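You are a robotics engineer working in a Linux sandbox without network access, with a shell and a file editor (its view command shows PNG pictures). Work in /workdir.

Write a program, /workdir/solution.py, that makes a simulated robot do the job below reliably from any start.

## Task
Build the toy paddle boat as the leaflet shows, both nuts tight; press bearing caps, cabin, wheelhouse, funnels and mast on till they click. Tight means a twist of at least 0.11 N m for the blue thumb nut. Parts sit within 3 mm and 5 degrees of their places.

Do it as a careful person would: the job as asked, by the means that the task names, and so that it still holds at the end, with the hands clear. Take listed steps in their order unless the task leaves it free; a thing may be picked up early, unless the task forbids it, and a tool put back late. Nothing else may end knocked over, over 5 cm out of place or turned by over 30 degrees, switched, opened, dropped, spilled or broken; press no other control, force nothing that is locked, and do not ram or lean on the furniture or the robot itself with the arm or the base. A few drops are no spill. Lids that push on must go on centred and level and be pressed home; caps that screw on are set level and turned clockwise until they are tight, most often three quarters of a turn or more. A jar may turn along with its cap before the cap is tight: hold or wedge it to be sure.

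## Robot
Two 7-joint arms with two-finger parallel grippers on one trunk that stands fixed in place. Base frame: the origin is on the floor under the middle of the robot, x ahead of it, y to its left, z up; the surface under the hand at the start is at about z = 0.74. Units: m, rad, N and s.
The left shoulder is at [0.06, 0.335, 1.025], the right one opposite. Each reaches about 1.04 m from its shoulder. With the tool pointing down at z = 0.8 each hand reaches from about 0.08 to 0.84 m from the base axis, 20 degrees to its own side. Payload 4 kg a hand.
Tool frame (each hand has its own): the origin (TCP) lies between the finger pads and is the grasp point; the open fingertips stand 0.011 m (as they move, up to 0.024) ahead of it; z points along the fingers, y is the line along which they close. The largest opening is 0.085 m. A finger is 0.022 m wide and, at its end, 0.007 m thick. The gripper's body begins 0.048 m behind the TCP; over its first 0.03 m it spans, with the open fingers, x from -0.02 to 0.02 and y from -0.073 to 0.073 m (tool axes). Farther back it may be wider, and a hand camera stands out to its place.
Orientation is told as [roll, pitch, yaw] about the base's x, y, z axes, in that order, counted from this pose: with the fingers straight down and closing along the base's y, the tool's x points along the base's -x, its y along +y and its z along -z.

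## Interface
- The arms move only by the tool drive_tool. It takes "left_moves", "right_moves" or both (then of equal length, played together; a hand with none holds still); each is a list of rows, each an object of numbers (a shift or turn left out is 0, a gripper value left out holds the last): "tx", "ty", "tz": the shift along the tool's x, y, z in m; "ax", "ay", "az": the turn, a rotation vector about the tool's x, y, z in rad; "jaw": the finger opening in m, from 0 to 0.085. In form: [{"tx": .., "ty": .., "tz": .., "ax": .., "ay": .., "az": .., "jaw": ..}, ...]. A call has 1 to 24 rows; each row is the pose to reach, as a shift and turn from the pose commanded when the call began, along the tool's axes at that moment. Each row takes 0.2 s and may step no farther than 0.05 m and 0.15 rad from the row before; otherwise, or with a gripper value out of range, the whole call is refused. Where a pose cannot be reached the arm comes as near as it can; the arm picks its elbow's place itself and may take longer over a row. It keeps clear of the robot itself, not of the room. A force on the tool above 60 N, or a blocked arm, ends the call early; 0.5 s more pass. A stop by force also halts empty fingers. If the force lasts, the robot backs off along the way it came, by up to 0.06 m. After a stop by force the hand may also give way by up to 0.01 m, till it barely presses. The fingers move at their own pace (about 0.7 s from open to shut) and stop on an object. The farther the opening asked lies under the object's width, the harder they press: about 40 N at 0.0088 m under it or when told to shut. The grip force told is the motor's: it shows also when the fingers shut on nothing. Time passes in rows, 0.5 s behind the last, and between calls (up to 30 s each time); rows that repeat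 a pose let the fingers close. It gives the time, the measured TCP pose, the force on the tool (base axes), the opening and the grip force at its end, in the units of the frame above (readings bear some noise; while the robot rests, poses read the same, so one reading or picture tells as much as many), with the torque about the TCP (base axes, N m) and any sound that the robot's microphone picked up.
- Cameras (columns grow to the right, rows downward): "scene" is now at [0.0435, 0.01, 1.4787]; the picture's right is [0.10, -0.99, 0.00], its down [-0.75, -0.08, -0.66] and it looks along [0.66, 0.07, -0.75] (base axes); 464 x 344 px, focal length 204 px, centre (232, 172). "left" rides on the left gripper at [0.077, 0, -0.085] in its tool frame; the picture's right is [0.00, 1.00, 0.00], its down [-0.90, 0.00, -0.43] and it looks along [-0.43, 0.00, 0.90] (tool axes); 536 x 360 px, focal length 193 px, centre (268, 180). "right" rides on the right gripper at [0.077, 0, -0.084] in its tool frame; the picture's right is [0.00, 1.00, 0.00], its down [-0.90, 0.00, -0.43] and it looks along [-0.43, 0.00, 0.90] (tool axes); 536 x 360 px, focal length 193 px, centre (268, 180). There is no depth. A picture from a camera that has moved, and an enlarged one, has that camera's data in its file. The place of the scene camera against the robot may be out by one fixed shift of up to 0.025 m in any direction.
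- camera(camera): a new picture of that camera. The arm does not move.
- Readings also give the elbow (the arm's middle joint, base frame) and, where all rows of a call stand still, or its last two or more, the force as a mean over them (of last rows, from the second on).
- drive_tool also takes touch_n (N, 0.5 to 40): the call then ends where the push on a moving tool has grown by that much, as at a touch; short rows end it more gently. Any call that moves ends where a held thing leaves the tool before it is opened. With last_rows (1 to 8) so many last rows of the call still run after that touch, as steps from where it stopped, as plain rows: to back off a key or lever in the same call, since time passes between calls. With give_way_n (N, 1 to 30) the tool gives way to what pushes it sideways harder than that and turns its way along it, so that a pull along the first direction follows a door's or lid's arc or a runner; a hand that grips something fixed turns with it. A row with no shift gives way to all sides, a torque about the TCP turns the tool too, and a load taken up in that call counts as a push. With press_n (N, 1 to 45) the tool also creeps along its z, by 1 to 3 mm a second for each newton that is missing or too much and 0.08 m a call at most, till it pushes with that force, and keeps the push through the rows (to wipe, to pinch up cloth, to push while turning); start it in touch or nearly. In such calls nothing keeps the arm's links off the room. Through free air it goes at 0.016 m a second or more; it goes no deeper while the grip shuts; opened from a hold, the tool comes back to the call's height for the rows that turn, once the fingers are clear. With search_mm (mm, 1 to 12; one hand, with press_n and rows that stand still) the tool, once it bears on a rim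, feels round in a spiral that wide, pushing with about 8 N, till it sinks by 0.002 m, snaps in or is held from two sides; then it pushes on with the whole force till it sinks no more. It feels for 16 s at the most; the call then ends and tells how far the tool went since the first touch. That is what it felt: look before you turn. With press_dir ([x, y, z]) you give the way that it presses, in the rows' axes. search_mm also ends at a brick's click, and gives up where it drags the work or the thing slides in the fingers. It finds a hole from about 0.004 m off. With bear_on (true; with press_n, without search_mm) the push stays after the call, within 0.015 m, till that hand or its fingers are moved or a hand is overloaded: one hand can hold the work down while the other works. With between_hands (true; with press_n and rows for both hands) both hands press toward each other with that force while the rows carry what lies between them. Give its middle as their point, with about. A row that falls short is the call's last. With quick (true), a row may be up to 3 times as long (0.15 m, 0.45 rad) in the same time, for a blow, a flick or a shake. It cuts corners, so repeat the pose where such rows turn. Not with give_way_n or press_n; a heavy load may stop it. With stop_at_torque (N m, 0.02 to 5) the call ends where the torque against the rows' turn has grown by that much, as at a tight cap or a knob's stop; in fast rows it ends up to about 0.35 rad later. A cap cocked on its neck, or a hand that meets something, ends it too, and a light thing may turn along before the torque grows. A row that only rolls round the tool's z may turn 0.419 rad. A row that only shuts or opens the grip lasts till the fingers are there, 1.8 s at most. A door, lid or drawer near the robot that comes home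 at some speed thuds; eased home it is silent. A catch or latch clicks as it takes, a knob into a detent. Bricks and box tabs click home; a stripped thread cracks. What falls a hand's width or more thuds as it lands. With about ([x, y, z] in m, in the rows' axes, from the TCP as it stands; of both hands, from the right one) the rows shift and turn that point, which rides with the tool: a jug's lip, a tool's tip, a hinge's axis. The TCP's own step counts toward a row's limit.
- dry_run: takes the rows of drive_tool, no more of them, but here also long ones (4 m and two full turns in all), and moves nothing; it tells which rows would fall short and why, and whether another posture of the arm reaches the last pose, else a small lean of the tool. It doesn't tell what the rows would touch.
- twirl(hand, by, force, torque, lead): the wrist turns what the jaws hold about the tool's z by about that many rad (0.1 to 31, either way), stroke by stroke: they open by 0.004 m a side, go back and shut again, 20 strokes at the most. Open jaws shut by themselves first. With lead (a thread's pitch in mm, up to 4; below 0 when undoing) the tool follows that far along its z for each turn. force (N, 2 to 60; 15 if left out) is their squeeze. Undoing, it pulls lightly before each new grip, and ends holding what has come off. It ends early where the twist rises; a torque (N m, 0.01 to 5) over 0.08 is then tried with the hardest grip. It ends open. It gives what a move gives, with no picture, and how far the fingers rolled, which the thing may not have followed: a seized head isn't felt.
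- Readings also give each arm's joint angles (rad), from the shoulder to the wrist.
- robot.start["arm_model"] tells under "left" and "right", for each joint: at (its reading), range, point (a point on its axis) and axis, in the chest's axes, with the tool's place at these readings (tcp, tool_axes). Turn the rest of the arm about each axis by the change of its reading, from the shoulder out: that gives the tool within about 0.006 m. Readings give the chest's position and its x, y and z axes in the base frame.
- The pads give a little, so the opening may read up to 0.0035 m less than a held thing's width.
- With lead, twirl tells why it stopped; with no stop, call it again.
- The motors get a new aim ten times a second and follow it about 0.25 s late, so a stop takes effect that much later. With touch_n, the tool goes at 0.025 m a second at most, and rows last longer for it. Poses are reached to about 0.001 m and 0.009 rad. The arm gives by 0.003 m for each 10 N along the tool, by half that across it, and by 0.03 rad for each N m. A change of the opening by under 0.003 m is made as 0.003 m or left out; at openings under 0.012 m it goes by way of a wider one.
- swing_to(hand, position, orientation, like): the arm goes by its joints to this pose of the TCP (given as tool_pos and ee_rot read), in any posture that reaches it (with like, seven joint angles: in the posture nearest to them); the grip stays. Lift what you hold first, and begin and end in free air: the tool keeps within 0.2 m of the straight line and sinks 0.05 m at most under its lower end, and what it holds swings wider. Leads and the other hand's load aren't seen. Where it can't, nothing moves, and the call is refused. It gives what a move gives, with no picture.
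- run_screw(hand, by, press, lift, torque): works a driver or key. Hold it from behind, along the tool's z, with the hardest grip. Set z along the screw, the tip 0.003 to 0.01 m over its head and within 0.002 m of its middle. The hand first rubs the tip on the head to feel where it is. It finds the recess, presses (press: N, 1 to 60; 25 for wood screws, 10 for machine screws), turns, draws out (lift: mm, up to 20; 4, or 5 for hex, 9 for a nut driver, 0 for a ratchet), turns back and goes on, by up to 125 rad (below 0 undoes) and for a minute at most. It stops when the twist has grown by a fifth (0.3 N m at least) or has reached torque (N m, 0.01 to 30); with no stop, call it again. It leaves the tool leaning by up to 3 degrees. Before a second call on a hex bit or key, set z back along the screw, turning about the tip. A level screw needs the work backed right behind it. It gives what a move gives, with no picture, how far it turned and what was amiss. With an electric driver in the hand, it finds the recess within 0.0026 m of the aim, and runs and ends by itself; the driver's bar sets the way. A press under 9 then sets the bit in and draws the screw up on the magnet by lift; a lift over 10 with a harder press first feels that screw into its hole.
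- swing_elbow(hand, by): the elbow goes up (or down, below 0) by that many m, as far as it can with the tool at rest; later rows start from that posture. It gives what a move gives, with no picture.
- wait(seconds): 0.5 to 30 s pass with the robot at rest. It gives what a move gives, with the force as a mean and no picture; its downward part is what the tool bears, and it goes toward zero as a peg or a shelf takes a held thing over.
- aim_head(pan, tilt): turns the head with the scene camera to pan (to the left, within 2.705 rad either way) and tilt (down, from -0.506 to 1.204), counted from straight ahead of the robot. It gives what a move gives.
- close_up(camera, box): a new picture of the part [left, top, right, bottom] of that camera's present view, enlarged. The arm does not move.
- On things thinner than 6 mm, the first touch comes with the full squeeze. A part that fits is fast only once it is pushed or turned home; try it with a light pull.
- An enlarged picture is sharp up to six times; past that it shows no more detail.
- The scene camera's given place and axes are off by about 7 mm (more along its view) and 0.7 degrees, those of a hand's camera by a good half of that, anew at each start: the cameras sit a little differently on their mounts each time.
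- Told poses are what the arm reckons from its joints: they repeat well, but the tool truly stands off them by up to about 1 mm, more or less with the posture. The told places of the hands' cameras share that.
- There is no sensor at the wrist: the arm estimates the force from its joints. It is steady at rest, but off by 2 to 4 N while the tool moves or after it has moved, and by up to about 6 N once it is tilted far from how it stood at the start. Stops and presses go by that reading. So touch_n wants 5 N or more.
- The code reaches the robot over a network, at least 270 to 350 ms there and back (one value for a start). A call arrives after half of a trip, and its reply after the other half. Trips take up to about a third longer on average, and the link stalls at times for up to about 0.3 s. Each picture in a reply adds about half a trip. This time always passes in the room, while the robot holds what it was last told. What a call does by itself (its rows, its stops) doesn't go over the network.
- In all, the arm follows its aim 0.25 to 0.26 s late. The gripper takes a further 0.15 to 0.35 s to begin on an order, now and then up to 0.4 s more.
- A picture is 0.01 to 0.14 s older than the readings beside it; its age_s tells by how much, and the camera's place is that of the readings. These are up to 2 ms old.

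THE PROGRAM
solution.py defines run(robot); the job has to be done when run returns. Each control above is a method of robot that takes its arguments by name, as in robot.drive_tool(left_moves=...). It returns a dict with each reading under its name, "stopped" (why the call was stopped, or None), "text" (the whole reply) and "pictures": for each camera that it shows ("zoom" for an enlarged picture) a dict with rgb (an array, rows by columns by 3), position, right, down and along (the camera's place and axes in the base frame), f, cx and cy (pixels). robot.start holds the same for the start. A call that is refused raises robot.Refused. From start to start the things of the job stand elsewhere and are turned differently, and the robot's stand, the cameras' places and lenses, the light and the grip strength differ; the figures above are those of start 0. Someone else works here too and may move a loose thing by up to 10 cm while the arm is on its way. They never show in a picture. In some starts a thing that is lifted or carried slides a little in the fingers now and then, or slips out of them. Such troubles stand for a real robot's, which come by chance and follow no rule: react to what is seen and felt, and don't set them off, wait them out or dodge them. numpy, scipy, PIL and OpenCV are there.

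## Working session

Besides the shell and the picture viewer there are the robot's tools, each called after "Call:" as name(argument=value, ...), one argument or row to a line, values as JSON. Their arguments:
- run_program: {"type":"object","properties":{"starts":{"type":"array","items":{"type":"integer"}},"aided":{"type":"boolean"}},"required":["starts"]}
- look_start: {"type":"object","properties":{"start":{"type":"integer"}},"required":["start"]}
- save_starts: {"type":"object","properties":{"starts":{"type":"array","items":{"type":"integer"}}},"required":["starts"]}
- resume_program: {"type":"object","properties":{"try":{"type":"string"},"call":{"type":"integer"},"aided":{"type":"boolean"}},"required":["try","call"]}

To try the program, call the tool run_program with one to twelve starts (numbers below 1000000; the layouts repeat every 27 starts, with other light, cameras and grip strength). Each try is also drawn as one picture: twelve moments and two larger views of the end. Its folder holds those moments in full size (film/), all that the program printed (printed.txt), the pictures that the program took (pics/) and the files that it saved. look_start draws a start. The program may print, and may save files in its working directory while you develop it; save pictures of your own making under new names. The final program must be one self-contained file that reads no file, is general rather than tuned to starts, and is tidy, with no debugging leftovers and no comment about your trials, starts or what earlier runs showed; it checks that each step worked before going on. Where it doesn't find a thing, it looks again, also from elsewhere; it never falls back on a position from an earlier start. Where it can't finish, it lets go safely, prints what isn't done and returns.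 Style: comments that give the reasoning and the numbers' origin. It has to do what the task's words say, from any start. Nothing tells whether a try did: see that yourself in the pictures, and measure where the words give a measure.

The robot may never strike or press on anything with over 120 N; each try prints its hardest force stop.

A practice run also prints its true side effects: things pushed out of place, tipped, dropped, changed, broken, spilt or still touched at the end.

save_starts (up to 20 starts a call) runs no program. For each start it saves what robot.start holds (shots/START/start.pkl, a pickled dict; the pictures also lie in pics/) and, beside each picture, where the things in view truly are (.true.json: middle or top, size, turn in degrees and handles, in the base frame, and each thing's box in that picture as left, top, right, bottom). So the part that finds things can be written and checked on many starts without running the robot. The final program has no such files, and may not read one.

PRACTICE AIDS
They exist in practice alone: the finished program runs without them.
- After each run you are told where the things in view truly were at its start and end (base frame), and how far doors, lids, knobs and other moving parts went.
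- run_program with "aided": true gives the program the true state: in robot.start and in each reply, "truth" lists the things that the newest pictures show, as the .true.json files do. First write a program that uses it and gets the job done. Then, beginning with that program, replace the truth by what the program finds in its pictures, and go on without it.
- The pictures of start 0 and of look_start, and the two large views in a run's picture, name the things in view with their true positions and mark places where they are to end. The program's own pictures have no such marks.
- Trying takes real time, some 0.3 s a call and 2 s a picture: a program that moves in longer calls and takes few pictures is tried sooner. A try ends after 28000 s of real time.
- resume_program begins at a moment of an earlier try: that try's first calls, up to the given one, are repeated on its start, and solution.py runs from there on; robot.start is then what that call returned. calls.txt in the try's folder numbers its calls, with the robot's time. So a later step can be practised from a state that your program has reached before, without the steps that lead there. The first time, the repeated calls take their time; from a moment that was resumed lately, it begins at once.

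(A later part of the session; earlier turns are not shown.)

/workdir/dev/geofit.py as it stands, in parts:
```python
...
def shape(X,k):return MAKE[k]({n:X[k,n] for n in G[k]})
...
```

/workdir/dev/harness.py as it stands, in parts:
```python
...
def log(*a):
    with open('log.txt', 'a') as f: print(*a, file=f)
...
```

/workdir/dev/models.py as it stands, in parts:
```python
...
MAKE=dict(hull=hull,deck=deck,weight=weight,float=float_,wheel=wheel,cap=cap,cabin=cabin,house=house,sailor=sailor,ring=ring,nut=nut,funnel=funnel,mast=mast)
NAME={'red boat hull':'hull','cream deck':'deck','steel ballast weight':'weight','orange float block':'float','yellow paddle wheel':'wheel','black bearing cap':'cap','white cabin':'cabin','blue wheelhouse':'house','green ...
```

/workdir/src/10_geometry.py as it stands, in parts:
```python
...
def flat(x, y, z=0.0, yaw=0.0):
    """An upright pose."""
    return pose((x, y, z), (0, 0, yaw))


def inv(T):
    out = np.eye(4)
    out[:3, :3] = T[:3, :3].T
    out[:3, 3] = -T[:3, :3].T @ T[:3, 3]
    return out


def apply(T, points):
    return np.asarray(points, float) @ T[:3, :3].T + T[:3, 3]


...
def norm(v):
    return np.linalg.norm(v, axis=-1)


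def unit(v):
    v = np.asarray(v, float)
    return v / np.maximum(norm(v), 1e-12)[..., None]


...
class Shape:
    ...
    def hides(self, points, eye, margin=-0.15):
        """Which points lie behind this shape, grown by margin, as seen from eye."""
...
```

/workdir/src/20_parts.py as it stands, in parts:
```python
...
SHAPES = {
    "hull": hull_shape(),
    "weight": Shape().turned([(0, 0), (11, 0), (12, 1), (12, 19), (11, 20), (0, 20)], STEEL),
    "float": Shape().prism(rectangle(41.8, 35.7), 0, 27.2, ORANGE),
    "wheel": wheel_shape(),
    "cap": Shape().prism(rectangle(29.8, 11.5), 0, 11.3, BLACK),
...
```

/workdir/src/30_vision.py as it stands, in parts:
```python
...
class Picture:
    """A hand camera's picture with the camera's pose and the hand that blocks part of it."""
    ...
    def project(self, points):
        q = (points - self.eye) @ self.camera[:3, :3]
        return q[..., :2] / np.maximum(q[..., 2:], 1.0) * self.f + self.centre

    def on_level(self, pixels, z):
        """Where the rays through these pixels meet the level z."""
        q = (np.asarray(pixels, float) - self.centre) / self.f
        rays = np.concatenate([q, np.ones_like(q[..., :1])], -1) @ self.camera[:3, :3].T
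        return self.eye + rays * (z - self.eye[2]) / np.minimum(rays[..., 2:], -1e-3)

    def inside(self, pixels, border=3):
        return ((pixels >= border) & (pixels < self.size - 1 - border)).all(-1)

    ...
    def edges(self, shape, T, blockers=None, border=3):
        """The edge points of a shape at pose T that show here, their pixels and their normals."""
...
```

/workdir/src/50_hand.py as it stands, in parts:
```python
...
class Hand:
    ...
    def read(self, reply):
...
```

View /workdir/view/a.png

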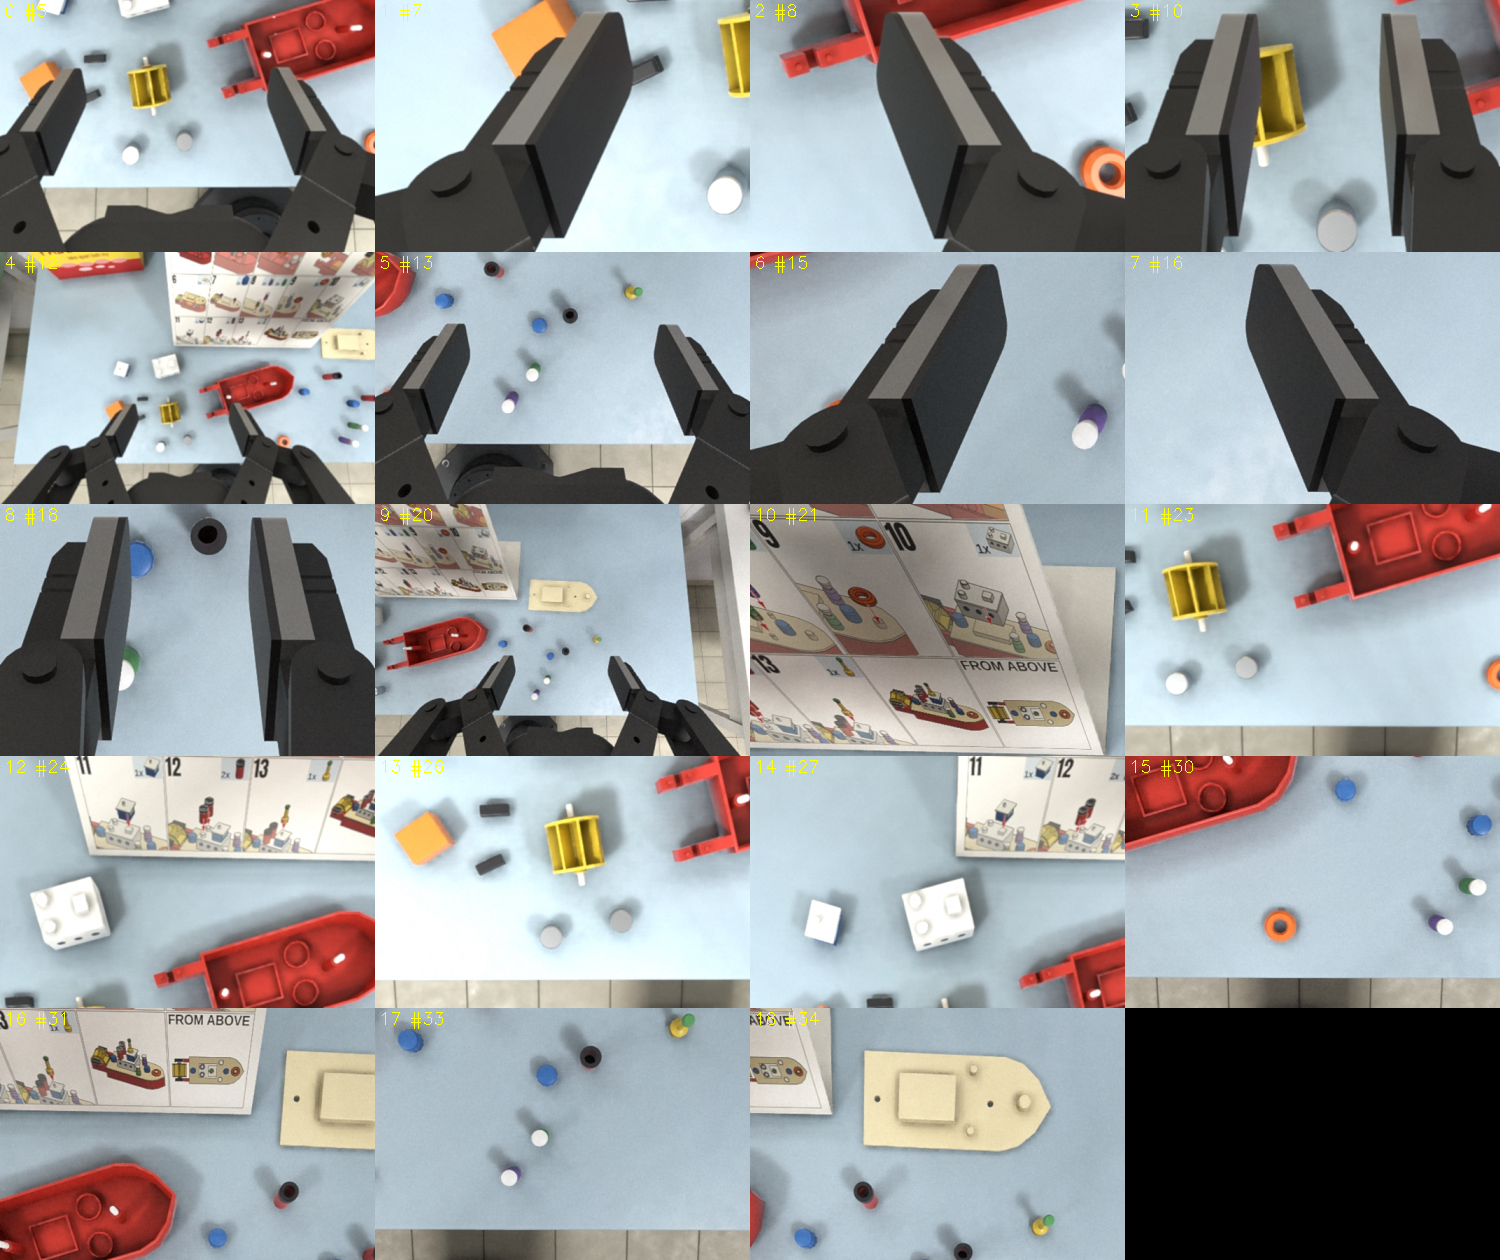

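Call:
run_program(
  starts=[1,2,4,5,7,9,11,13,16,17],
  aided=true,
)

```text
start 1: the program ran to its end; ended at 47 s after 35 calls; force stops 0; side effects: none; picture: runs/012_start1/film.png
truly, at the start (base frame, m): red boat hull middle [0.71, 0.067, 0.767], turned -114.0 degrees; steel ballast weight middle [0.573, 0.233, 0.75], turned -85.0 degrees; steel ballast weight middle [0.579, 0.319, 0.75], turned -113.0 degrees; orange float block middle [0.631, 0.367, 0.754], turned -100.0 degrees; yellow paddle wheel middle [0.741, 0.287, 0.766], turned -103.0 degrees; cream deck middle [0.799, -0.234, 0.747], turned -101.0 degrees; green sailor middle [0.662, -0.143, 0.758], turned -84.0 degrees; purple sailor middle [0.701, -0.273, 0.758], turned -96.0 degrees; orange life ring middle [0.572, -0.03, 0.745], turned -68.0 degrees; black bearing cap middle [0.67, 0.272, 0.746], turned -102.0 degrees; blue thumb nut middle [0.704, -0.125, 0.749], turned -76.0 degrees; blue thumb nut middle [0.67, -0.184, 0.749], turned -115.0 degrees; white cabin middle [0.856, 0.288, 0.761], turned -97.0 degrees; blue wheelhouse middle [0.778, 0.395, 0.757], turned -101.0 degrees; red funnel middle [0.645, -0.28, 0.759], turned -86.0 degrees; red funnel middle [0.681, -0.328, 0.759], turned -88.0 degrees
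truly, at the end (base frame, m): red boat hull middle [0.71, 0.067, 0.767], turned -114.0 degrees; steel ballast weight middle [0.573, 0.233, 0.75], turned -85.0 degrees; steel ballast weight middle [0.579, 0.319, 0.75], turned -113.0 degrees; orange float block middle [0.631, 0.367, 0.754], turned -100.0 degrees; yellow paddle wheel middle [0.741, 0.287, 0.766], turned -103.0 degrees; cream deck middle [0.799, -0.234, 0.747], turned -101.0 degrees; green sailor middle [0.662, -0.143, 0.758], turned -84.0 degrees; purple sailor middle [0.701, -0.273, 0.758], turned -96.0 degrees; orange life ring middle [0.572, -0.03, 0.745], turned -68.0 degrees; black bearing cap middle [0.698, 0.407, 0.746], turned -86.0 degrees; black bearing cap middle [0.67, 0.272, 0.746], turned -102.0 degrees; blue thumb nut middle [0.704, -0.125, 0.749], turned -76.0 degrees; blue thumb nut middle [0.67, -0.184, 0.749], turned -115.0 degrees; white cabin middle [0.856, 0.288, 0.761], turned -97.0 degrees; blue wheelhouse middle [0.778, 0.395, 0.757], turned -101.0 degrees; red funnel middle [0.645, -0.28, 0.759], turned -86.0 degrees

start 2: the program ran to its end; ended at 47 s after 35 calls; force stops 0; side effects: none; picture: runs/012_start2/film.png
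truly, at the start (base frame, m): red boat hull middle [0.67, 0.065, 0.767], turned -103.0 degrees; steel ballast weight middle [0.592, 0.254, 0.75], turned -86.0 degrees; steel ballast weight middle [0.643, 0.347, 0.75], turned -86.0 degrees; orange float block middle [0.583, 0.412, 0.754], turned -80.0 degrees; yellow paddle wheel middle [0.676, 0.274, 0.766], turned -83.0 degrees; cream deck middle [0.799, -0.216, 0.747], turned -104.0 degrees; green sailor middle [0.567, -0.202, 0.758], turned -99.0 degrees; purple sailor middle [0.55, -0.276, 0.758], turned -98.0 degrees; orange life ring middle [0.582, -0.151, 0.745], turned -82.0 degrees; black bearing cap middle [0.663, 0.424, 0.746], turned -83.0 degrees; black bearing cap middle [0.713, 0.357, 0.746], turned -77.0 degrees; blue thumb nut middle [0.687, -0.139, 0.749], turned -72.0 degrees; blue thumb nut middle [0.698, -0.181, 0.749], turned -107.0 degrees; white cabin middle [0.796, 0.266, 0.761], turned -103.0 degrees; blue wheelhouse middle [0.836, 0.415, 0.757], turned -144.0 degrees; red funnel middle [0.647, -0.278, 0.759], turned -62.0 degrees
truly, at the end (base frame, m): red boat hull middle [0.67, 0.065, 0.767], turned -103.0 degrees; steel ballast weight middle [0.592, 0.254, 0.75], turned -86.0 degrees; steel ballast weight middle [0.643, 0.347, 0.75], turned -86.0 degrees; orange float block middle [0.583, 0.412, 0.754], turned -80.0 degrees; yellow paddle wheel middle [0.676, 0.274, 0.766], turned -83.0 degrees; cream deck middle [0.799, -0.216, 0.747], turned -104.0 degrees; green sailor middle [0.567, -0.202, 0.758], turned -99.0 degrees; purple sailor middle [0.55, -0.276, 0.758], turned -98.0 degrees; orange life ring middle [0.582, -0.151, 0.745], turned -82.0 degrees; black bearing cap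 middle [0.713, 0.357, 0.746], turned -77.0 degrees; blue thumb nut middle [0.687, -0.139, 0.749], turned -72.0 degrees; blue thumb nut middle [0.698, -0.181, 0.749], turned -107.0 degrees; white cabin middle [0.796, 0.266, 0.761], turned -103.0 degrees; blue wheelhouse middle [0.836, 0.415, 0.757], turned -144.0 degrees; red funnel middle [0.647, -0.278, 0.759], turned -62.0 degrees; red funnel middle [0.737, -0.356, 0.759], turned -86.0 degrees

start 4: the program ran to its end; ended at 48 s after 35 calls; force stops 0; side effects: none; picture: runs/012_start4/film.png
truly, at the start (base frame, m): red boat hull middle [0.746, 0.077, 0.767], turned -112.0 degrees; steel ballast weight middle [0.581, 0.218, 0.75], turned -96.0 degrees; steel ballast weight middle [0.566, 0.279, 0.75], turned -107.0 degrees; orange float block middle [0.699, 0.464, 0.754], turned -72.0 degrees; yellow paddle wheel middle [0.661, 0.291, 0.766], turned -57.0 degrees; cream deck middle [0.803, -0.276, 0.747], turned -87.0 degrees; green sailor middle [0.608, -0.18, 0.758], turned -121.0 degrees; purple sailor middle [0.568, -0.209, 0.758], turned -106.0 degrees; orange life ring middle [0.642, -0.11, 0.745], turned -96.0 degrees; black bearing cap middle [0.665, 0.391, 0.746], turned -96.0 degrees; black bearing cap middle [0.762, 0.432, 0.746], turned -88.0 degrees; blue thumb nut middle [0.709, -0.146, 0.749], turned -128.0 degrees; blue thumb nut middle [0.694, -0.217, 0.749], turned -65.0 degrees; white cabin middle [0.845, 0.285, 0.761], turned -98.0 degrees; blue wheelhouse middle [0.764, 0.327, 0.757], turned -81.0 degrees; red funnel middle [0.656, -0.283, 0.759], turned -89.0 degrees
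truly, at the end (base frame, m): red boat hull middle [0.746, 0.077, 0.767], turned -112.0 degrees; steel ballast weight middle [0.581, 0.218, 0.75], turned -96.0 degrees; steel ballast weight middle [0.566, 0.279, 0.75], turned -107.0 degrees; orange float block middle [0.699, 0.464, 0.754], turned -72.0 degrees; yellow paddle wheel middle [0.661, 0.291, 0.766], turned -57.0 degrees; cream deck middle [0.803, -0.276, 0.747], turned -87.0 degrees; green sailor middle [0.608, -0.18, 0.758], turned -121.0 degrees; purple sailor middle [0.568, -0.209, 0.758], turned -106.0 degrees; orange life ring middle [0.642, -0.11, 0.745], turned -96.0 degrees; black bearing cap middle [0.665, 0.391, 0.746], turned -96.0 degrees; black bearing cap middle [0.762, 0.432, 0.746], turned -88.0 degrees; blue thumb nut middle [0.709, -0.146, 0.749], turned -128.0 degrees; blue thumb nut middle [0.694, -0.217, 0.749], turned -65.0 degrees; white cabin middle [0.845, 0.285, 0.761], turned -98.0 degrees; blue wheelhouse middle [0.764, 0.327, 0.757], turned -81.0 degrees; red funnel middle [0.656, -0.283, 0.759], turned -89.0 degrees

start 5: the program ran to its end; ended at 47 s after 35 calls; force stops 0; side effects: none; picture: runs/012_start5/film.png
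truly, at the start (base frame, m): red boat hull middle [0.699, 0.088, 0.767], turned -63.0 degrees; steel ballast weight middle [0.563, 0.276, 0.75], turned -118.0 degrees; steel ballast weight middle [0.602, 0.348, 0.75], turned -90.0 degrees; orange float block middle [0.584, 0.451, 0.754], turned -96.0 degrees; yellow paddle wheel middle [0.681, 0.282, 0.766], turned -99.0 degrees; cream deck middle [0.786, -0.208, 0.747], turned -97.0 degrees; green sailor middle [0.553, -0.13, 0.758], turned -74.0 degrees; purple sailor middle [0.679, -0.15, 0.758], turned -92.0 degrees; orange life ring middle [0.633, -0.142, 0.745], turned -99.0 degrees; black bearing cap middle [0.666, 0.409, 0.746], turned -88.0 degrees; black bearing cap middle [0.746, 0.408, 0.746], turned -75.0 degrees; blue thumb nut middle [0.657, -0.089, 0.749], turned -84.0 degrees; blue thumb nut middle [0.678, -0.193, 0.749], turned -98.0 degrees; white cabin middle [0.802, 0.318, 0.761], turned -48.0 degrees; blue wheelhouse middle [0.896, 0.377, 0.757], turned -72.0 degrees; red funnel middle [0.673, -0.249, 0.759], turned -113.0 degrees
truly, at the end (base frame, m): red boat hull middle [0.699, 0.088, 0.767], turned -63.0 degrees; steel ballast weight middle [0.563, 0.276, 0.75], turned -118.0 degrees; steel ballast weight middle [0.602, 0.348, 0.75], turned -90.0 degrees; orange float block middle [0.584, 0.451, 0.754], turned -96.0 degrees; yellow paddle wheel middle [0.681, 0.282, 0.766], turned -99.0 degrees; cream deck middle [0.786, -0.208, 0.747], turned -97.0 degrees; green sailor middle [0.553, -0.13, 0.758], turned -74.0 degrees; purple sailor middle [0.679, -0.15, 0.758], turned -92.0 degrees; orange life ring middle [0.633, -0.142, 0.745], turned -99.0 degrees; black bearing cap middle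 [0.746, 0.408, 0.746], turned -75.0 degrees; blue thumb nut middle [0.657, -0.089, 0.749], turned -84.0 degrees; blue thumb nut middle [0.678, -0.193, 0.749], turned -98.0 degrees; white cabin middle [0.802, 0.318, 0.761], turned -48.0 degrees; blue wheelhouse middle [0.896, 0.377, 0.757], turned -72.0 degrees; red funnel middle [0.673, -0.249, 0.759], turned -113.0 degrees; red funnel middle [0.687, -0.346, 0.759], turned -125.0 degrees

start 7: the program ran to its end; ended at 47 s after 35 calls; force stops 0; side effects: none; picture: runs/012_start7/film.png
truly, at the start (base frame, m): red boat hull middle [0.744, 0.06, 0.767], turned -82.0 degrees; steel ballast weight middle [0.561, 0.22, 0.75], turned -59.0 degrees; steel ballast weight middle [0.567, 0.315, 0.75], turned -57.0 degrees; orange float block middle [0.615, 0.441, 0.754], turned -109.0 degrees; yellow paddle wheel middle [0.683, 0.258, 0.766], turned -76.0 degrees; cream deck middle [0.819, -0.26, 0.747], turned -87.0 degrees; green sailor middle [0.697, -0.197, 0.758], turned -87.0 degrees; purple sailor middle [0.61, -0.179, 0.758], turned -100.0 degrees; orange life ring middle [0.637, -0.078, 0.745], turned -103.0 degrees; black bearing cap middle [0.722, 0.434, 0.746], turned -84.0 degrees; black bearing cap middle [0.644, 0.336, 0.746], turned -88.0 degrees; blue thumb nut middle [0.605, -0.007, 0.749], turned -57.0 degrees; blue thumb nut middle [0.585, -0.082, 0.749], turned -87.0 degrees; white cabin middle [0.794, 0.3, 0.761], turned -72.0 degrees; blue wheelhouse middle [0.848, 0.399, 0.757], turned -74.0 degrees; red funnel middle [0.694, -0.248, 0.759], turned -97.0 degrees
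truly, at the end (base frame, m): red boat hull middle [0.744, 0.06, 0.767], turned -82.0 degrees; steel ballast weight middle [0.561, 0.22, 0.75], turned -59.0 degrees; steel ballast weight middle [0.567, 0.315, 0.75], turned -57.0 degrees; orange float block middle [0.615, 0.441, 0.754], turned -109.0 degrees; yellow paddle wheel middle [0.683, 0.258, 0.766], turned -76.0 degrees; cream deck middle [0.819, -0.26, 0.747], turned -87.0 degrees; green sailor middle [0.697, -0.197, 0.758], turned -87.0 degrees; purple sailor middle [0.61, -0.179, 0.758], turned -100.0 degrees; orange life ring middle [0.637, -0.078, 0.745], turned -103.0 degrees; black bearing cap middle [0.722, 0.434, 0.746], turned -84.0 degrees; black bearing cap middle [0.644, 0.336, 0.746], turned -88.0 degrees; blue thumb nut middle [0.605, -0.007, 0.749], turned -57.0 degrees; blue thumb nut middle [0.585, -0.082, 0.749], turned -87.0 degrees; white cabin middle [0.794, 0.3, 0.761], turned -72.0 degrees; blue wheelhouse middle [0.848, 0.399, 0.757], turned -74.0 degrees; red funnel middle [0.694, -0.248, 0.759], turned -97.0 degrees

start 9: the program ran to its end; ended at 45 s after 35 calls; force stops 0; side effects: none; picture: runs/012_start9/film.png
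truly, at the start (base frame, m): red boat hull middle [0.694, 0.063, 0.767], turned -78.0 degrees; steel ballast weight middle [0.695, 0.338, 0.75], turned -89.0 degrees; steel ballast weight middle [0.564, 0.258, 0.75], turned -117.0 degrees; orange float block middle [0.621, 0.466, 0.754], turned -52.0 degrees; yellow paddle wheel middle [0.77, 0.283, 0.766], turned -107.0 degrees; cream deck middle [0.802, -0.213, 0.747], turned -81.0 degrees; green sailor middle [0.568, -0.203, 0.758], turned -65.0 degrees; purple sailor middle [0.708, -0.28, 0.758], turned -108.0 degrees; orange life ring middle [0.624, -0.159, 0.745], turned -105.0 degrees; black bearing cap middle [0.649, 0.335, 0.746], turned -77.0 degrees; black bearing cap middle [0.853, 0.345, 0.746], turned -112.0 degrees; blue thumb nut middle [0.695, -0.125, 0.749], turned -77.0 degrees; blue thumb nut middle [0.689, -0.171, 0.749], turned -72.0 degrees; white cabin middle [0.834, 0.185, 0.761], turned -75.0 degrees; blue wheelhouse middle [0.791, 0.384, 0.757], turned -84.0 degrees; red funnel middle [0.656, -0.237, 0.759], turned -86.0 degrees
truly, at the end (base frame, m): red boat hull middle [0.694, 0.063, 0.767], turned -78.0 degrees; steel ballast weight middle [0.695, 0.338, 0.75], turned -89.0 degrees; steel ballast weight middle [0.564, 0.258, 0.75], turned -117.0 degrees; orange float block middle [0.621, 0.466, 0.754], turned -52.0 degrees; yellow paddle wheel middle [0.77, 0.283, 0.766], turned -107.0 degrees; cream deck middle [0.802, -0.213, 0.747], turned -81.0 degrees; green sailor middle [0.568, -0.203, 0.758], turned -65.0 degrees; purple sailor middle [0.708, -0.28, 0.758], turned -108.0 degrees; orange life ring middle [0.624, -0.159, 0.745], turned -105.0 degrees; black bearing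 cap middle [0.649, 0.335, 0.746], turned -77.0 degrees; black bearing cap middle [0.853, 0.345, 0.746], turned -112.0 degrees; blue thumb nut middle [0.695, -0.125, 0.749], turned -77.0 degrees; blue thumb nut middle [0.689, -0.171, 0.749], turned -72.0 degrees; white cabin middle [0.834, 0.185, 0.761], turned -75.0 degrees; blue wheelhouse middle [0.791, 0.384, 0.757], turned -84.0 degrees; red funnel middle [0.656, -0.237, 0.759], turned -86.0 degrees

start 11: the program ran to its end; ended at 47 s after 35 calls; force stops 0; side effects: none; picture: runs/012_start11/film.png
truly, at the start (base frame, m): red boat hull middle [0.698, 0.057, 0.767], turned -116.0 degrees; steel ballast weight middle [0.607, 0.241, 0.75], turned -86.0 degrees; steel ballast weight middle [0.626, 0.353, 0.75], turned -90.0 degrees; orange float block middle [0.707, 0.461, 0.754], turned -67.0 degrees; yellow paddle wheel middle [0.736, 0.296, 0.766], turned -98.0 degrees; cream deck middle [0.809, -0.242, 0.747], turned -92.0 degrees; green sailor middle [0.59, -0.207, 0.758], turned -106.0 degrees; purple sailor middle [0.711, -0.258, 0.758], turned -83.0 degrees; orange life ring middle [0.593, -0.162, 0.745], turned -90.0 degrees; black bearing cap middle [0.584, 0.363, 0.746], turned -55.0 degrees; black bearing cap middle [0.855, 0.401, 0.746], turned -116.0 degrees; blue thumb nut middle [0.701, -0.142, 0.749], turned -108.0 degrees; blue thumb nut middle [0.711, -0.219, 0.749], turned -100.0 degrees; white cabin middle [0.856, 0.241, 0.761], turned -59.0 degrees; blue wheelhouse middle [0.872, 0.349, 0.757], turned -97.0 degrees; red funnel middle [0.658, -0.174, 0.759], turned -119.0 degrees
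truly, at the end (base frame, m): red boat hull middle [0.698, 0.057, 0.767], turned -116.0 degrees; steel ballast weight middle [0.607, 0.241, 0.75], turned -86.0 degrees; steel ballast weight middle [0.626, 0.353, 0.75], turned -90.0 degrees; orange float block middle [0.707, 0.461, 0.754], turned -67.0 degrees; yellow paddle wheel middle [0.736, 0.296, 0.766], turned -98.0 degrees; cream deck middle [0.809, -0.242, 0.747], turned -92.0 degrees; green sailor middle [0.59, -0.207, 0.758], turned -106.0 degrees; purple sailor middle [0.711, -0.258, 0.758], turned -83.0 degrees; orange life ring middle [0.593, -0.162, 0.745], turned -90.0 degrees; black bearing cap middle [0.584, 0.363, 0.746], turned -55.0 degrees; black bearing cap middle [0.855, 0.401, 0.746], turned -116.0 degrees; blue thumb nut middle [0.701, -0.142, 0.749], turned -108.0 degrees; blue thumb nut middle [0.711, -0.219, 0.749], turned -100.0 degrees; white cabin middle [0.856, 0.241, 0.761], turned -59.0 degrees; blue wheelhouse middle [0.872, 0.349, 0.757], turned -97.0 degrees; red funnel middle [0.658, -0.174, 0.759], turned -119.0 degrees

start 13: the program ran to its end; ended at 48 s after 35 calls; force stops 0; side effects: none; picture: runs/012_start13/film.png
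truly, at the start (base frame, m): red boat hull middle [0.719, 0.082, 0.767], turned -97.0 degrees; steel ballast weight middle [0.568, 0.181, 0.75], turned -106.0 degrees; steel ballast weight middle [0.614, 0.284, 0.75], turned -122.0 degrees; orange float block middle [0.655, 0.46, 0.754], turned -100.0 degrees; yellow paddle wheel middle [0.727, 0.282, 0.766], turned -94.0 degrees; cream deck middle [0.811, -0.238, 0.747], turned -84.0 degrees; green sailor middle [0.589, -0.216, 0.758], turned -92.0 degrees; purple sailor middle [0.584, -0.26, 0.758], turned -109.0 degrees; orange life ring middle [0.564, -0.137, 0.745], turned -84.0 degrees; black bearing cap middle [0.672, 0.387, 0.746], turned -89.0 degrees; black bearing cap middle [0.606, 0.343, 0.746], turned -57.0 degrees; blue thumb nut middle [0.71, -0.124, 0.749], turned -99.0 degrees; blue thumb nut middle [0.651, -0.212, 0.749], turned -85.0 degrees; white cabin middle [0.826, 0.328, 0.761], turned -91.0 degrees; blue wheelhouse middle [0.795, 0.441, 0.757], turned -120.0 degrees; red funnel middle [0.721, -0.257, 0.759], turned -57.0 degrees
truly, at the end (base frame, m): red boat hull middle [0.719, 0.082, 0.767], turned -97.0 degrees; steel ballast weight middle [0.568, 0.181, 0.75], turned -106.0 degrees; steel ballast weight middle [0.614, 0.284, 0.75], turned -122.0 degrees; orange float block middle [0.655, 0.46, 0.754], turned -100.0 degrees; yellow paddle wheel middle [0.727, 0.282, 0.766], turned -94.0 degrees; cream deck middle [0.811, -0.238, 0.747], turned -84.0 degrees; green sailor middle [0.589, -0.216, 0.758], turned -92.0 degrees; purple sailor middle [0.584, -0.26, 0.758], turned -109.0 degrees; orange life ring middle [0.564, -0.137, 0.745], turned -84.0 degrees; black bearing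 cap middle [0.672, 0.387, 0.746], turned -89.0 degrees; black bearing cap middle [0.606, 0.343, 0.746], turned -57.0 degrees; blue thumb nut middle [0.71, -0.124, 0.749], turned -99.0 degrees; blue thumb nut middle [0.651, -0.212, 0.749], turned -85.0 degrees; white cabin middle [0.826, 0.328, 0.761], turned -91.0 degrees; blue wheelhouse middle [0.795, 0.441, 0.757], turned -120.0 degrees; red funnel middle [0.721, -0.257, 0.759], turned -57.0 degrees

start 16: the program ran to its end; ended at 45 s after 35 calls; force stops 0; side effects: none; picture: runs/012_start16/film.png
truly, at the start (base frame, m): red boat hull middle [0.681, 0.073, 0.767], turned -105.0 degrees; steel ballast weight middle [0.615, 0.257, 0.75], turned -64.0 degrees; steel ballast weight middle [0.613, 0.34, 0.75], turned -86.0 degrees; orange float block middle [0.594, 0.411, 0.754], turned -80.0 degrees; yellow paddle wheel middle [0.719, 0.311, 0.766], turned -90.0 degrees; cream deck middle [0.885, -0.269, 0.747], turned -56.0 degrees; green sailor middle [0.708, -0.204, 0.758], turned -87.0 degrees; purple sailor middle [0.739, -0.134, 0.758], turned -125.0 degrees; orange life ring middle [0.583, -0.158, 0.745], turned -126.0 degrees; black bearing cap middle [0.652, 0.377, 0.746], turned -98.0 degrees; blue thumb nut middle [0.672, -0.154, 0.749], turned -116.0 degrees; blue thumb nut middle [0.814, -0.07, 0.749], turned -79.0 degrees; white cabin middle [0.813, 0.294, 0.761], turned -73.0 degrees; blue wheelhouse middle [0.699, 0.436, 0.757], turned -94.0 degrees; red funnel middle [0.709, -0.264, 0.759], turned -71.0 degrees; red funnel middle [0.654, -0.282, 0.759], turned -128.0 degrees
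truly, at the end (base frame, m): red boat hull middle [0.681, 0.073, 0.767], turned -105.0 degrees; steel ballast weight middle [0.615, 0.257, 0.75], turned -64.0 degrees; steel ballast weight middle [0.613, 0.34, 0.75], turned -86.0 degrees; orange float block middle [0.594, 0.411, 0.754], turned -80.0 degrees; yellow paddle wheel middle [0.719, 0.311, 0.766], turned -90.0 degrees; cream deck middle [0.885, -0.269, 0.747], turned -56.0 degrees; green sailor middle [0.708, -0.204, 0.758], turned -87.0 degrees; purple sailor middle [0.739, -0.134, 0.758], turned -125.0 degrees; orange life ring middle [0.583, -0.158, 0.745], turned -126.0 degrees; black bearing cap middle [0.772, 0.409, 0.746], turned -67.0 degrees; black bearing cap middle [0.652, 0.377, 0.746], turned -98.0 degrees; blue thumb nut middle [0.672, -0.154, 0.749], turned -116.0 degrees; blue thumb nut middle [0.814, -0.07, 0.749], turned -79.0 degrees; white cabin middle [0.813, 0.294, 0.761], turned -73.0 degrees; blue wheelhouse middle [0.699, 0.436, 0.757], turned -94.0 degrees; red funnel middle [0.709, -0.264, 0.759], turned -71.0 degrees

start 17: the program ran to its end; ended at 49 s after 35 calls; force stops 0; side effects: none; picture: runs/012_start17/film.png
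truly, at the start (base frame, m): red boat hull middle [0.694, 0.085, 0.767], turned -118.0 degrees; steel ballast weight middle [0.586, 0.278, 0.75], turned -59.0 degrees; steel ballast weight middle [0.617, 0.332, 0.75], turned -97.0 degrees; orange float block middle [0.614, 0.463, 0.754], turned -98.0 degrees; yellow paddle wheel middle [0.748, 0.312, 0.766], turned -81.0 degrees; cream deck middle [0.855, -0.232, 0.747], turned -94.0 degrees; green sailor middle [0.59, -0.192, 0.758], turned -97.0 degrees; purple sailor middle [0.569, -0.271, 0.758], turned -97.0 degrees; orange life ring middle [0.68, -0.141, 0.745], turned -107.0 degrees; black bearing cap middle [0.622, 0.397, 0.746], turned -59.0 degrees; black bearing cap middle [0.819, 0.268, 0.746], turned -105.0 degrees; blue thumb nut middle [0.735, -0.087, 0.749], turned -77.0 degrees; blue thumb nut middle [0.774, -0.204, 0.749], turned -97.0 degrees; white cabin middle [0.882, 0.249, 0.761], turned -95.0 degrees; blue wheelhouse middle [0.717, 0.439, 0.757], turned -88.0 degrees; red funnel middle [0.697, -0.261, 0.759], turned -69.0 degrees
truly, at the end (base frame, m): red boat hull middle [0.694, 0.085, 0.767], turned -118.0 degrees; steel ballast weight middle [0.586, 0.278, 0.75], turned -59.0 degrees; steel ballast weight middle [0.617, 0.332, 0.75], turned -97.0 degrees; orange float block middle [0.614, 0.463, 0.754], turned -98.0 degrees; yellow paddle wheel middle [0.748, 0.312, 0.766], turned -81.0 degrees; cream deck middle [0.855, -0.232, 0.747], turned -94.0 degrees; green sailor middle [0.59, -0.192, 0.758], turned -97.0 degrees; purple sailor middle [0.569, -0.271, 0.758], turned -97.0 degrees; orange life ring middle [0.68, -0.141, 0.745], turned -107.0 degrees; black bearing cap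 middle [0.622, 0.397, 0.746], turned -59.0 degrees; black bearing cap middle [0.819, 0.268, 0.746], turned -105.0 degrees; blue thumb nut middle [0.735, -0.087, 0.749], turned -77.0 degrees; blue thumb nut middle [0.774, -0.204, 0.749], turned -97.0 degrees; white cabin middle [0.882, 0.249, 0.761], turned -95.0 degrees; blue wheelhouse middle [0.717, 0.439, 0.757], turned -88.0 degrees; red funnel middle [0.697, -0.261, 0.759], turned -69.0 degrees
```

```bash
cd /workdir; for d in runs/012*; do grep -v '  #' $d/log.txt | cut -c1-110; done; cat > /tmp/m.py <<'E'
import cv2,numpy as np,pickle,glob
ims=[]
for d in sorted(glob.glob('runs/01[12]_*')):
    S=pickle.load(open(d+'/shots.pkl','rb'));im=S[10]['rgb'][:360,:536,::-1].copy();im=cv2.resize(im,(400,270),interpolation=cv2.INTER_AREA);cv2.putText(im,d[14:],(4,16),0,0.55,(0,0,255),2);ims.append(im)
ims.append(im*0)
cv2.imwrite('view/a.png',np.vstack([np.hstack(ims[i:i+4]) for i in range(0,12,4)]))
E
python3 /tmp/m.py
```

```text
cal left 0.9168900804289544 [ 71.81  -2.1  -76.71] [-428.03   -1.06  903.77] [  3.33 999.99   2.75] 6.24428296
cal right 0.9128686327077749 [ 77.28  -3.07 -86.06] [-424.36    5.23  905.48] [  4.3  999.98  -3.77] 5.6550569
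cal left 0.9785522788203753 [ 74.97   3.46 -81.34] [-429.28    0.31  903.17] [  4.07 999.99   1.6 ] 5.23438644
cal right 0.9812332439678284 [ 76.68  -2.57 -81.08] [-428.71    1.12  903.44] [   0.09 1000.     -1.2 ] 4.8727
cal left 0.9075067024128687 [ 80.03  -0.01 -91.45] [-425.24    2.79  905.08] [   2.37 1000.     -1.97] 5.35474
cal right 0.9262734584450402 [ 72.53  -0.46 -82.07] [-431.79   -0.06  901.97] [   0.79 1000.      0.45] 5.4708
cal left 0.9075067024128687 [ 79.44  -1.19 -83.56] [-428.76    2.21  903.42] [   2.36 1000.     -1.33] 6.02212
cal right 0.9423592493297587 [ 76.41  -0.05 -82.03] [-426.4    -1.07  904.53] [ -6.86 999.97  -2.05] 5.7586376
cal left 0.9450402144772118 [ 78.3   -0.7  -83.11] [-434.81   -0.04  900.52] [   1.66 1000.      0.85] 5.70248
cal right 0.9463806970509383 [ 76.75   0.6  -81.67] [-433.31    9.15  901.2 ] [  4.02 999.96  -8.22] 5.6393094
cal left 0.8726541554959786 [ 77.94  -1.05 -84.07] [-434.64   -1.57  900.6 ] [   1.   1000.      2.23] 5.64461
cal right 0.9075067024128687 [ 73.98   1.2  -81.77] [-434.26    3.55  900.78] [  4.73 999.99  -1.66] 5.8710801
cal left 0.9812332439678284 [ 79.48   1.29 -82.4 ] [-434.12    2.22  900.85] [   0.09 1000.     -2.42] 5.62619
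cal right 0.9705093833780161 [ 83.22   2.74 -89.14] [-423.31   -2.07  905.98] [  3.01 999.99   3.69] 5.2184126
cal left 0.9410187667560321 [ 79.85   0.39 -84.17] [-427.68    0.31  903.93] [  -1.27 1000.     -0.95] 5.58976
cal right 0.9745308310991957 [ 75.51  -0.73 -83.76] [-433.56    1.04  901.12] [   2.66 1000.      0.12] 6.0878
cal left 0.9812080536912752 [ 79.27  -3.84 -89.16] [-435.16   -6.66  900.33] [  0.33 999.97   7.56] 5.98585486
cal right 0.9675675675675676 [ 74.44   0.51 -91.46] [-433.26   -5.46  901.25] [  4.77 999.95   8.36] 5.7888429
cal left 0.9490616621983914 [ 79.03  -0.31 -83.15] [-430.46    2.41  902.61] [   2.18 1000.     -1.63] 5.75088
cal right 0.9664879356568364 [ 76.47   0.34 -78.23] [-432.     -2.35  901.87] [  1.97 999.99   3.55] 5.4185109
```

View /workdir/view/a.png

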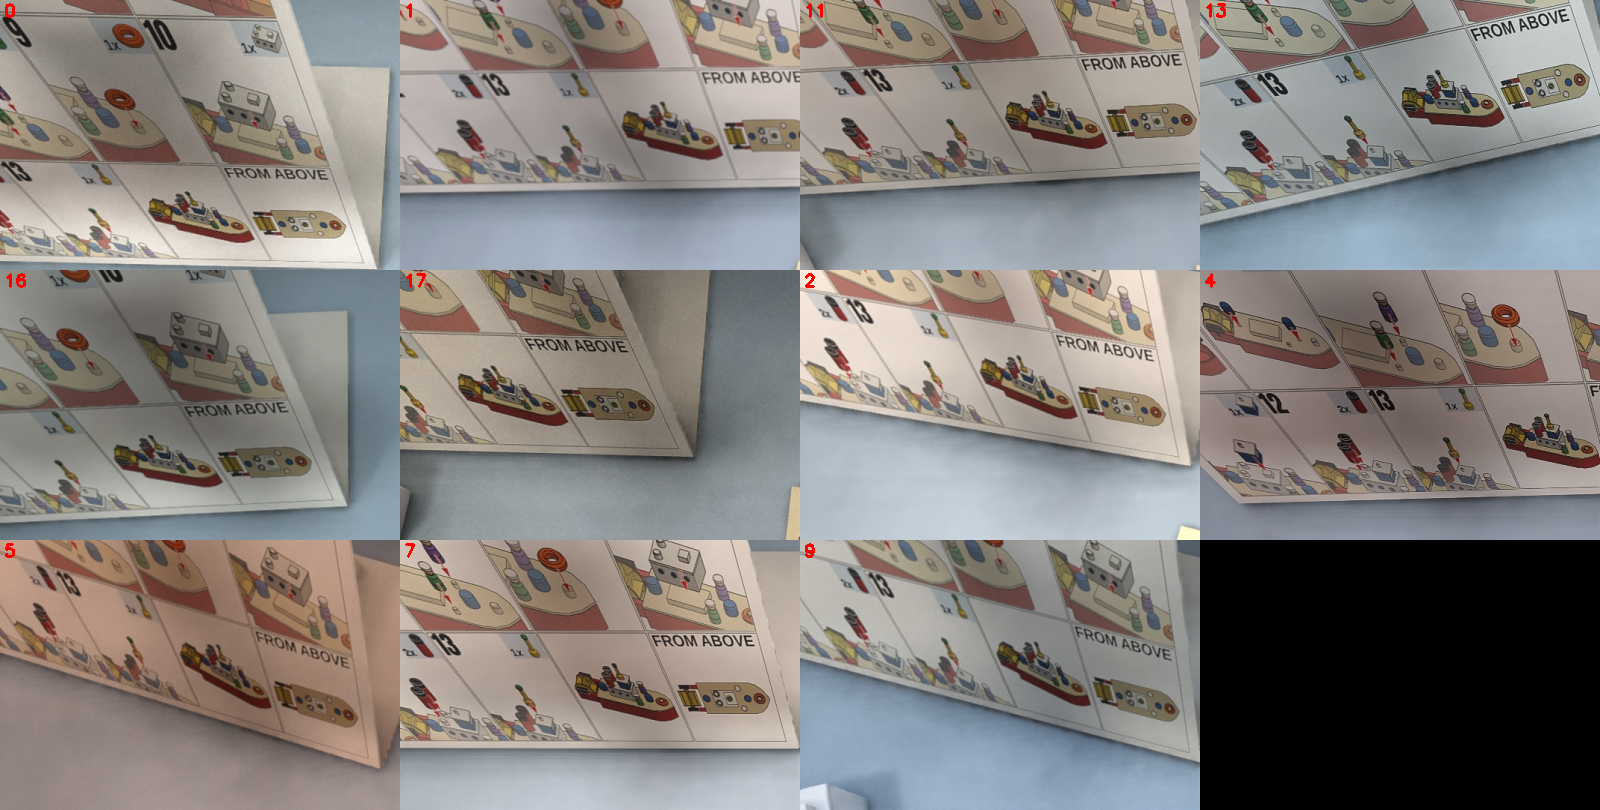

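```bash
cd /workdir && cat > dev/off.py <<'E'
# offline helpers: load the sources and saved pictures
import glob,pickle,json,time,sys
for _f in sorted(glob.glob('/workdir/src/[0-9]*.py')): exec(compile(open(_f).read(),_f,'exec'))
np.set_printoptions(precision=2,suppress=True,linewidth=200)
NAMES={'red boat hull':'hull','steel ballast weight':'weight','orange float block':'float','yellow paddle wheel':'wheel','cream deck':'deck','green sailor':'green sailor','purple sailor':'purple sailor','orange life ring':'ring','black bearing cap':'cap','blue thumb nut':'nut','white cabin':'cabin','blue wheelhouse':'wheelhouse','red funnel':'funnel','yellow mast':'mast'}
def pics(run):
    out=[]
    for s in pickle.load(open(f'/workdir/runs/{run}/shots.pkl','rb')):
        p=Picture(s,s['camera'],s['tool'],s['width']);p.side=s['hand'];p.truth=s['truth'];p.info=s;out.append(p)
    return out
def tpose(t):
    k=NAMES.get(t['name']) or ('mast' if 'mast' in t['name'] else None)
    if k is None: return None,None
    T=flat(t['centre'][0]*1e3,t['centre'][1]*1e3,740,np.radians(t['yaw']))
    if k=='hull':T=T@flat(27.5,0)
    if k=='wheelhouse':T=T@flat(-1,0)
    return k,T
def truths(run):
    out=[];other={}
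    for n,kw,r in pickle.load(open(f'/workdir/runs/{run}/calls.pkl','rb')):
        for t in r.get('truth') or []:
            if 'centre' not in t: continue
            k,T=tpose(t)
            if k is None: other[t['name']]=t;continue
            if not any(k==a and norm(T[:3,3]-b[:3,3])<5 for a,b in out): out.append((k,T))
    return out,other
def draw(p,items,sc=2,col=(0,255,0)):
    im=cv2.resize(np.clip(p.rgb,0,255).astype('u1'),None,fx=sc,fy=sc,interpolation=cv2.INTER_CUBIC)
    for it in items:
        sh,T=it[:2]
        for q in p.edges(SHAPES[sh] if isinstance(sh,str) else sh,T)[1]:
            x,y=((q+.5)*sc).astype(int);im[y,x]=it[2] if len(it)>2 else col
    return im
def show(ims,cols,name='a'):
    h=max(i.shape[0] for i in ims);w=max(i.shape[1] for i in ims)
    ims=[np.pad(i,((0,h-i.shape[0]),(0,w-i.shape[1]),(0,0))) for i in ims]
    while len(ims)%cols: ims.append(ims[0]*0)
    cv2.imwrite(f'/workdir/view/{name}.png',np.vstack([np.hstack(ims[i:i+cols]) for i in range(0,len(ims),cols)])[:,:,::-1])
SURVEYS=[d.split('/')[-1] for d in sorted(glob.glob('/workdir/runs/01[12]_*'))]
E
cat > /tmp/c.py <<'E'
exec(open('/workdir/dev/off.py').read())
import matplotlib
E
python3 /tmp/c.py; cat > /tmp/c.py <<'E'
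exec(open('/workdir/dev/off.py').read())
rows={}
for run in SURVEYS:
    tr,other=truths(run);print(run,len(tr),{k[:14]:(v['centre'],v['size'],v['yaw'],v['tilt']) for k,v in other.items()})
    for p in pics(run)[11:]:
        H,W=p.rgb.shape[:2];g=np.stack(np.meshgrid(np.arange(4,W,8),np.arange(4,H,8)),-1).reshape(-1,2)
        xy=p.on_level(g,740);ok=(xy[:,0]>540)&(xy[:,0]<860)
        table=np.median(p.rgb[g[ok,1],g[ok,0]],0)
        rows.setdefault('table',[]).append(table)
        for k,T in tr:
            s=SHAPES[k].skin;eye=apply(inv(T),p.eye)
            s=s[(unit(eye-s[:,:3])*s[:,3:6]).sum(1)>0.4];s=s[~SHAPES[k].hides(s[:,:3],eye)]
            px=p.project(apply(T,s[:,:3]));ok=p.inside(px)
            for paint in np.unique(s[:,6]):
                m=ok&(s[:,6]==paint)
                if m.sum()>=12:
                    c=np.median(p.rgb[np.rint(px[m,1]).astype(int),np.rint(px[m,0]).astype(int)],0)
                    rows.setdefault((k,int(paint)),[]).append(np.r_[np.log((c+8)/(table+8))])
for k,v in rows.items():
    v=np.array(v)
    if k!='table': v=np.column_stack([v[:,0]-v[:,1],v[:,2]-v[:,1],v.max(1)])
    print(k,len(v),*np.percentile(v,[3,50,97],axis=0).T)
E
python3 /tmp/c.py
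```

```text
011_start0 16 {}
012_start1 17 {}
012_start11 16 {}
012_start13 16 {}
012_start16 17 {}
012_start17 16 {}
012_start2 17 {}
012_start4 16 {}
012_start5 17 {}
012_start7 16 {}
012_start9 16 {}
table 88 [125.88 157.   189.39] [137.22 166.   199.78] [145.22 172.   207.17]
('hull', 0) 74 [0.84 1.12 1.27] [-0.2  -0.16 -0.06] [-0.38 -0.19  0.05]
('hull', 4) 17 [-0.01  0.08  0.11] [-0.08 -0.05 -0.  ] [0.28 0.36 0.42]
('weight', 9) 46 [0.01 0.06 0.09] [-0.1  -0.05 -0.03] [-0.26 -0.14  0.21]
('wheel', 2) 40 [0.22 0.27 0.3 ] [-1.39 -1.28 -0.88] [-0.21 -0.14 -0.04]
('wheel', 4) 18 [0.05 0.09 0.14] [-0.15 -0.12 -0.08] [0.1  0.18 0.29]
('ring', 1) 22 [0.58 0.74 0.79] [-0.79 -0.74 -0.58] [0.27 0.33 0.41]
('cap', 6) 41 [0.03 0.08 0.1 ] [-0.05 -0.02  0.01] [-1.06 -0.98 -0.62]
('cabin', 4) 23 [0.01 0.07 0.09] [-0.08 -0.07 -0.03] [0.21 0.36 0.44]
('float', 1) 14 [0.36 0.55 0.59] [-0.9  -0.74 -0.66] [0.19 0.36 0.4 ]
('cabin', 11) 12 [-0.07  0.05  0.08] [-0.08 -0.04  0.06] [-0.69 -0.25  0.22]
('wheelhouse', 4) 21 [-0.    0.07  0.09] [-0.08 -0.07 -0.05] [0.33 0.41 0.48]
('green sailor', 4) 26 [-0.01  0.08  0.1 ] [-0.08 -0.07 -0.03] [0.29 0.36 0.42]
('purple sailor', 4) 22 [0.05 0.09 0.11] [-0.08 -0.06 -0.03] [0.31 0.35 0.41]
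('nut', 5) 61 [-0.41 -0.36 -0.3 ] [0.36 0.38 0.44] [-0.12 -0.05  0.03]
('deck', 3) 32 [0.05 0.15 0.17] [-0.26 -0.23 -0.19] [0.28 0.32 0.42]
('funnel', 6) 22 [0.04 0.1  0.12] [-0.04 -0.02  0.02] [-1.1  -1.01 -0.91]
('deck', 11) 14 [0.14 0.15 0.16] [-0.23 -0.2  -0.17] [0.27 0.3  0.36]
('wheelhouse', 5) 4 [-0.41 -0.34 -0.18] [0.31 0.37 0.4 ] [-0.46 -0.35 -0.25]
('purple sailor', 8) 2 [0.25 0.27 0.28] [0.4  0.43 0.46] [-0.44 -0.44 -0.43]
('green sailor', 7) 2 [-0.43 -0.4  -0.37] [-0.41 -0.4  -0.39] [-0.54 -0.42 -0.3 ]Traceback (most recent call last):
  File "/tmp/c.py", line 2, in <module>
    import matplotlib
ModuleNotFoundError: No module named 'matplotlib'
```

```bash
cd /workdir && cat > /tmp/c.py <<'E'
exec(open('/workdir/dev/off.py').read())
ims=[]
for run in SURVEYS:
    P=pics(run);o=[]
    for i in (4,11,12,13,14,9,15,16,17,18):
        p=P[i]
        H,W=p.rgb.shape[:2];g=np.stack(np.meshgrid(np.arange(4,W,8),np.arange(4,H,8)),-1).reshape(-1,2)
        xy=p.on_level(g,740);ok=(xy[:,0]>540)&(xy[:,0]<860)&(abs(xy[:,1])<500);ok[ok]=~p.hand.hides(xy[ok],p.eye,3)
        t=np.median(p.rgb[g[ok,1],g[ok,0]],0);o.append('%d/%d/%d'%tuple(t))
    if len(ims)<4:print(run[4:],*o)
    p=P[4]
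    X,Y=np.meshgrid(np.arange(1300,700,-3.),np.arange(750,-350,-3.),indexing='ij')
    px=p.project(np.dstack([X,Y,X*0+740])).astype('f4');im=cv2.remap(p.rgb,px,None,cv2.INTER_LINEAR).astype('u1')
    for x in (900,1000,1100,1200):im[int((1300-x)/3),::4]=(0,0,255)
    for y in (0,200,400,600):im[::4,int((750-y)/3)]=(0,0,255)
    ims.append(im)
show(ims,4)
E
python3 /tmp/c.py
```

```text
start0 185/202/207 189/199/206 175/182/189 217/232/240 182/197/205 169/182/189 186/202/213 161/166/172 170/187/197 173/190/198
start1 151/164/172 141/147/157 129/135/144 147/161/173 128/140/149 161/171/182 169/179/196 172/181/184 168/180/197 166/177/184
start11 150/160/162 138/145/150 139/145/149 147/158/164 151/159/164 159/166/172 157/159/170 179/188/188 141/151/161 147/154/157
start13 169/178/181 168/175/183 147/148/154 161/172/181 156/164/172 143/164/178 155/177/196 152/173/179 155/179/199 148/170/181
```

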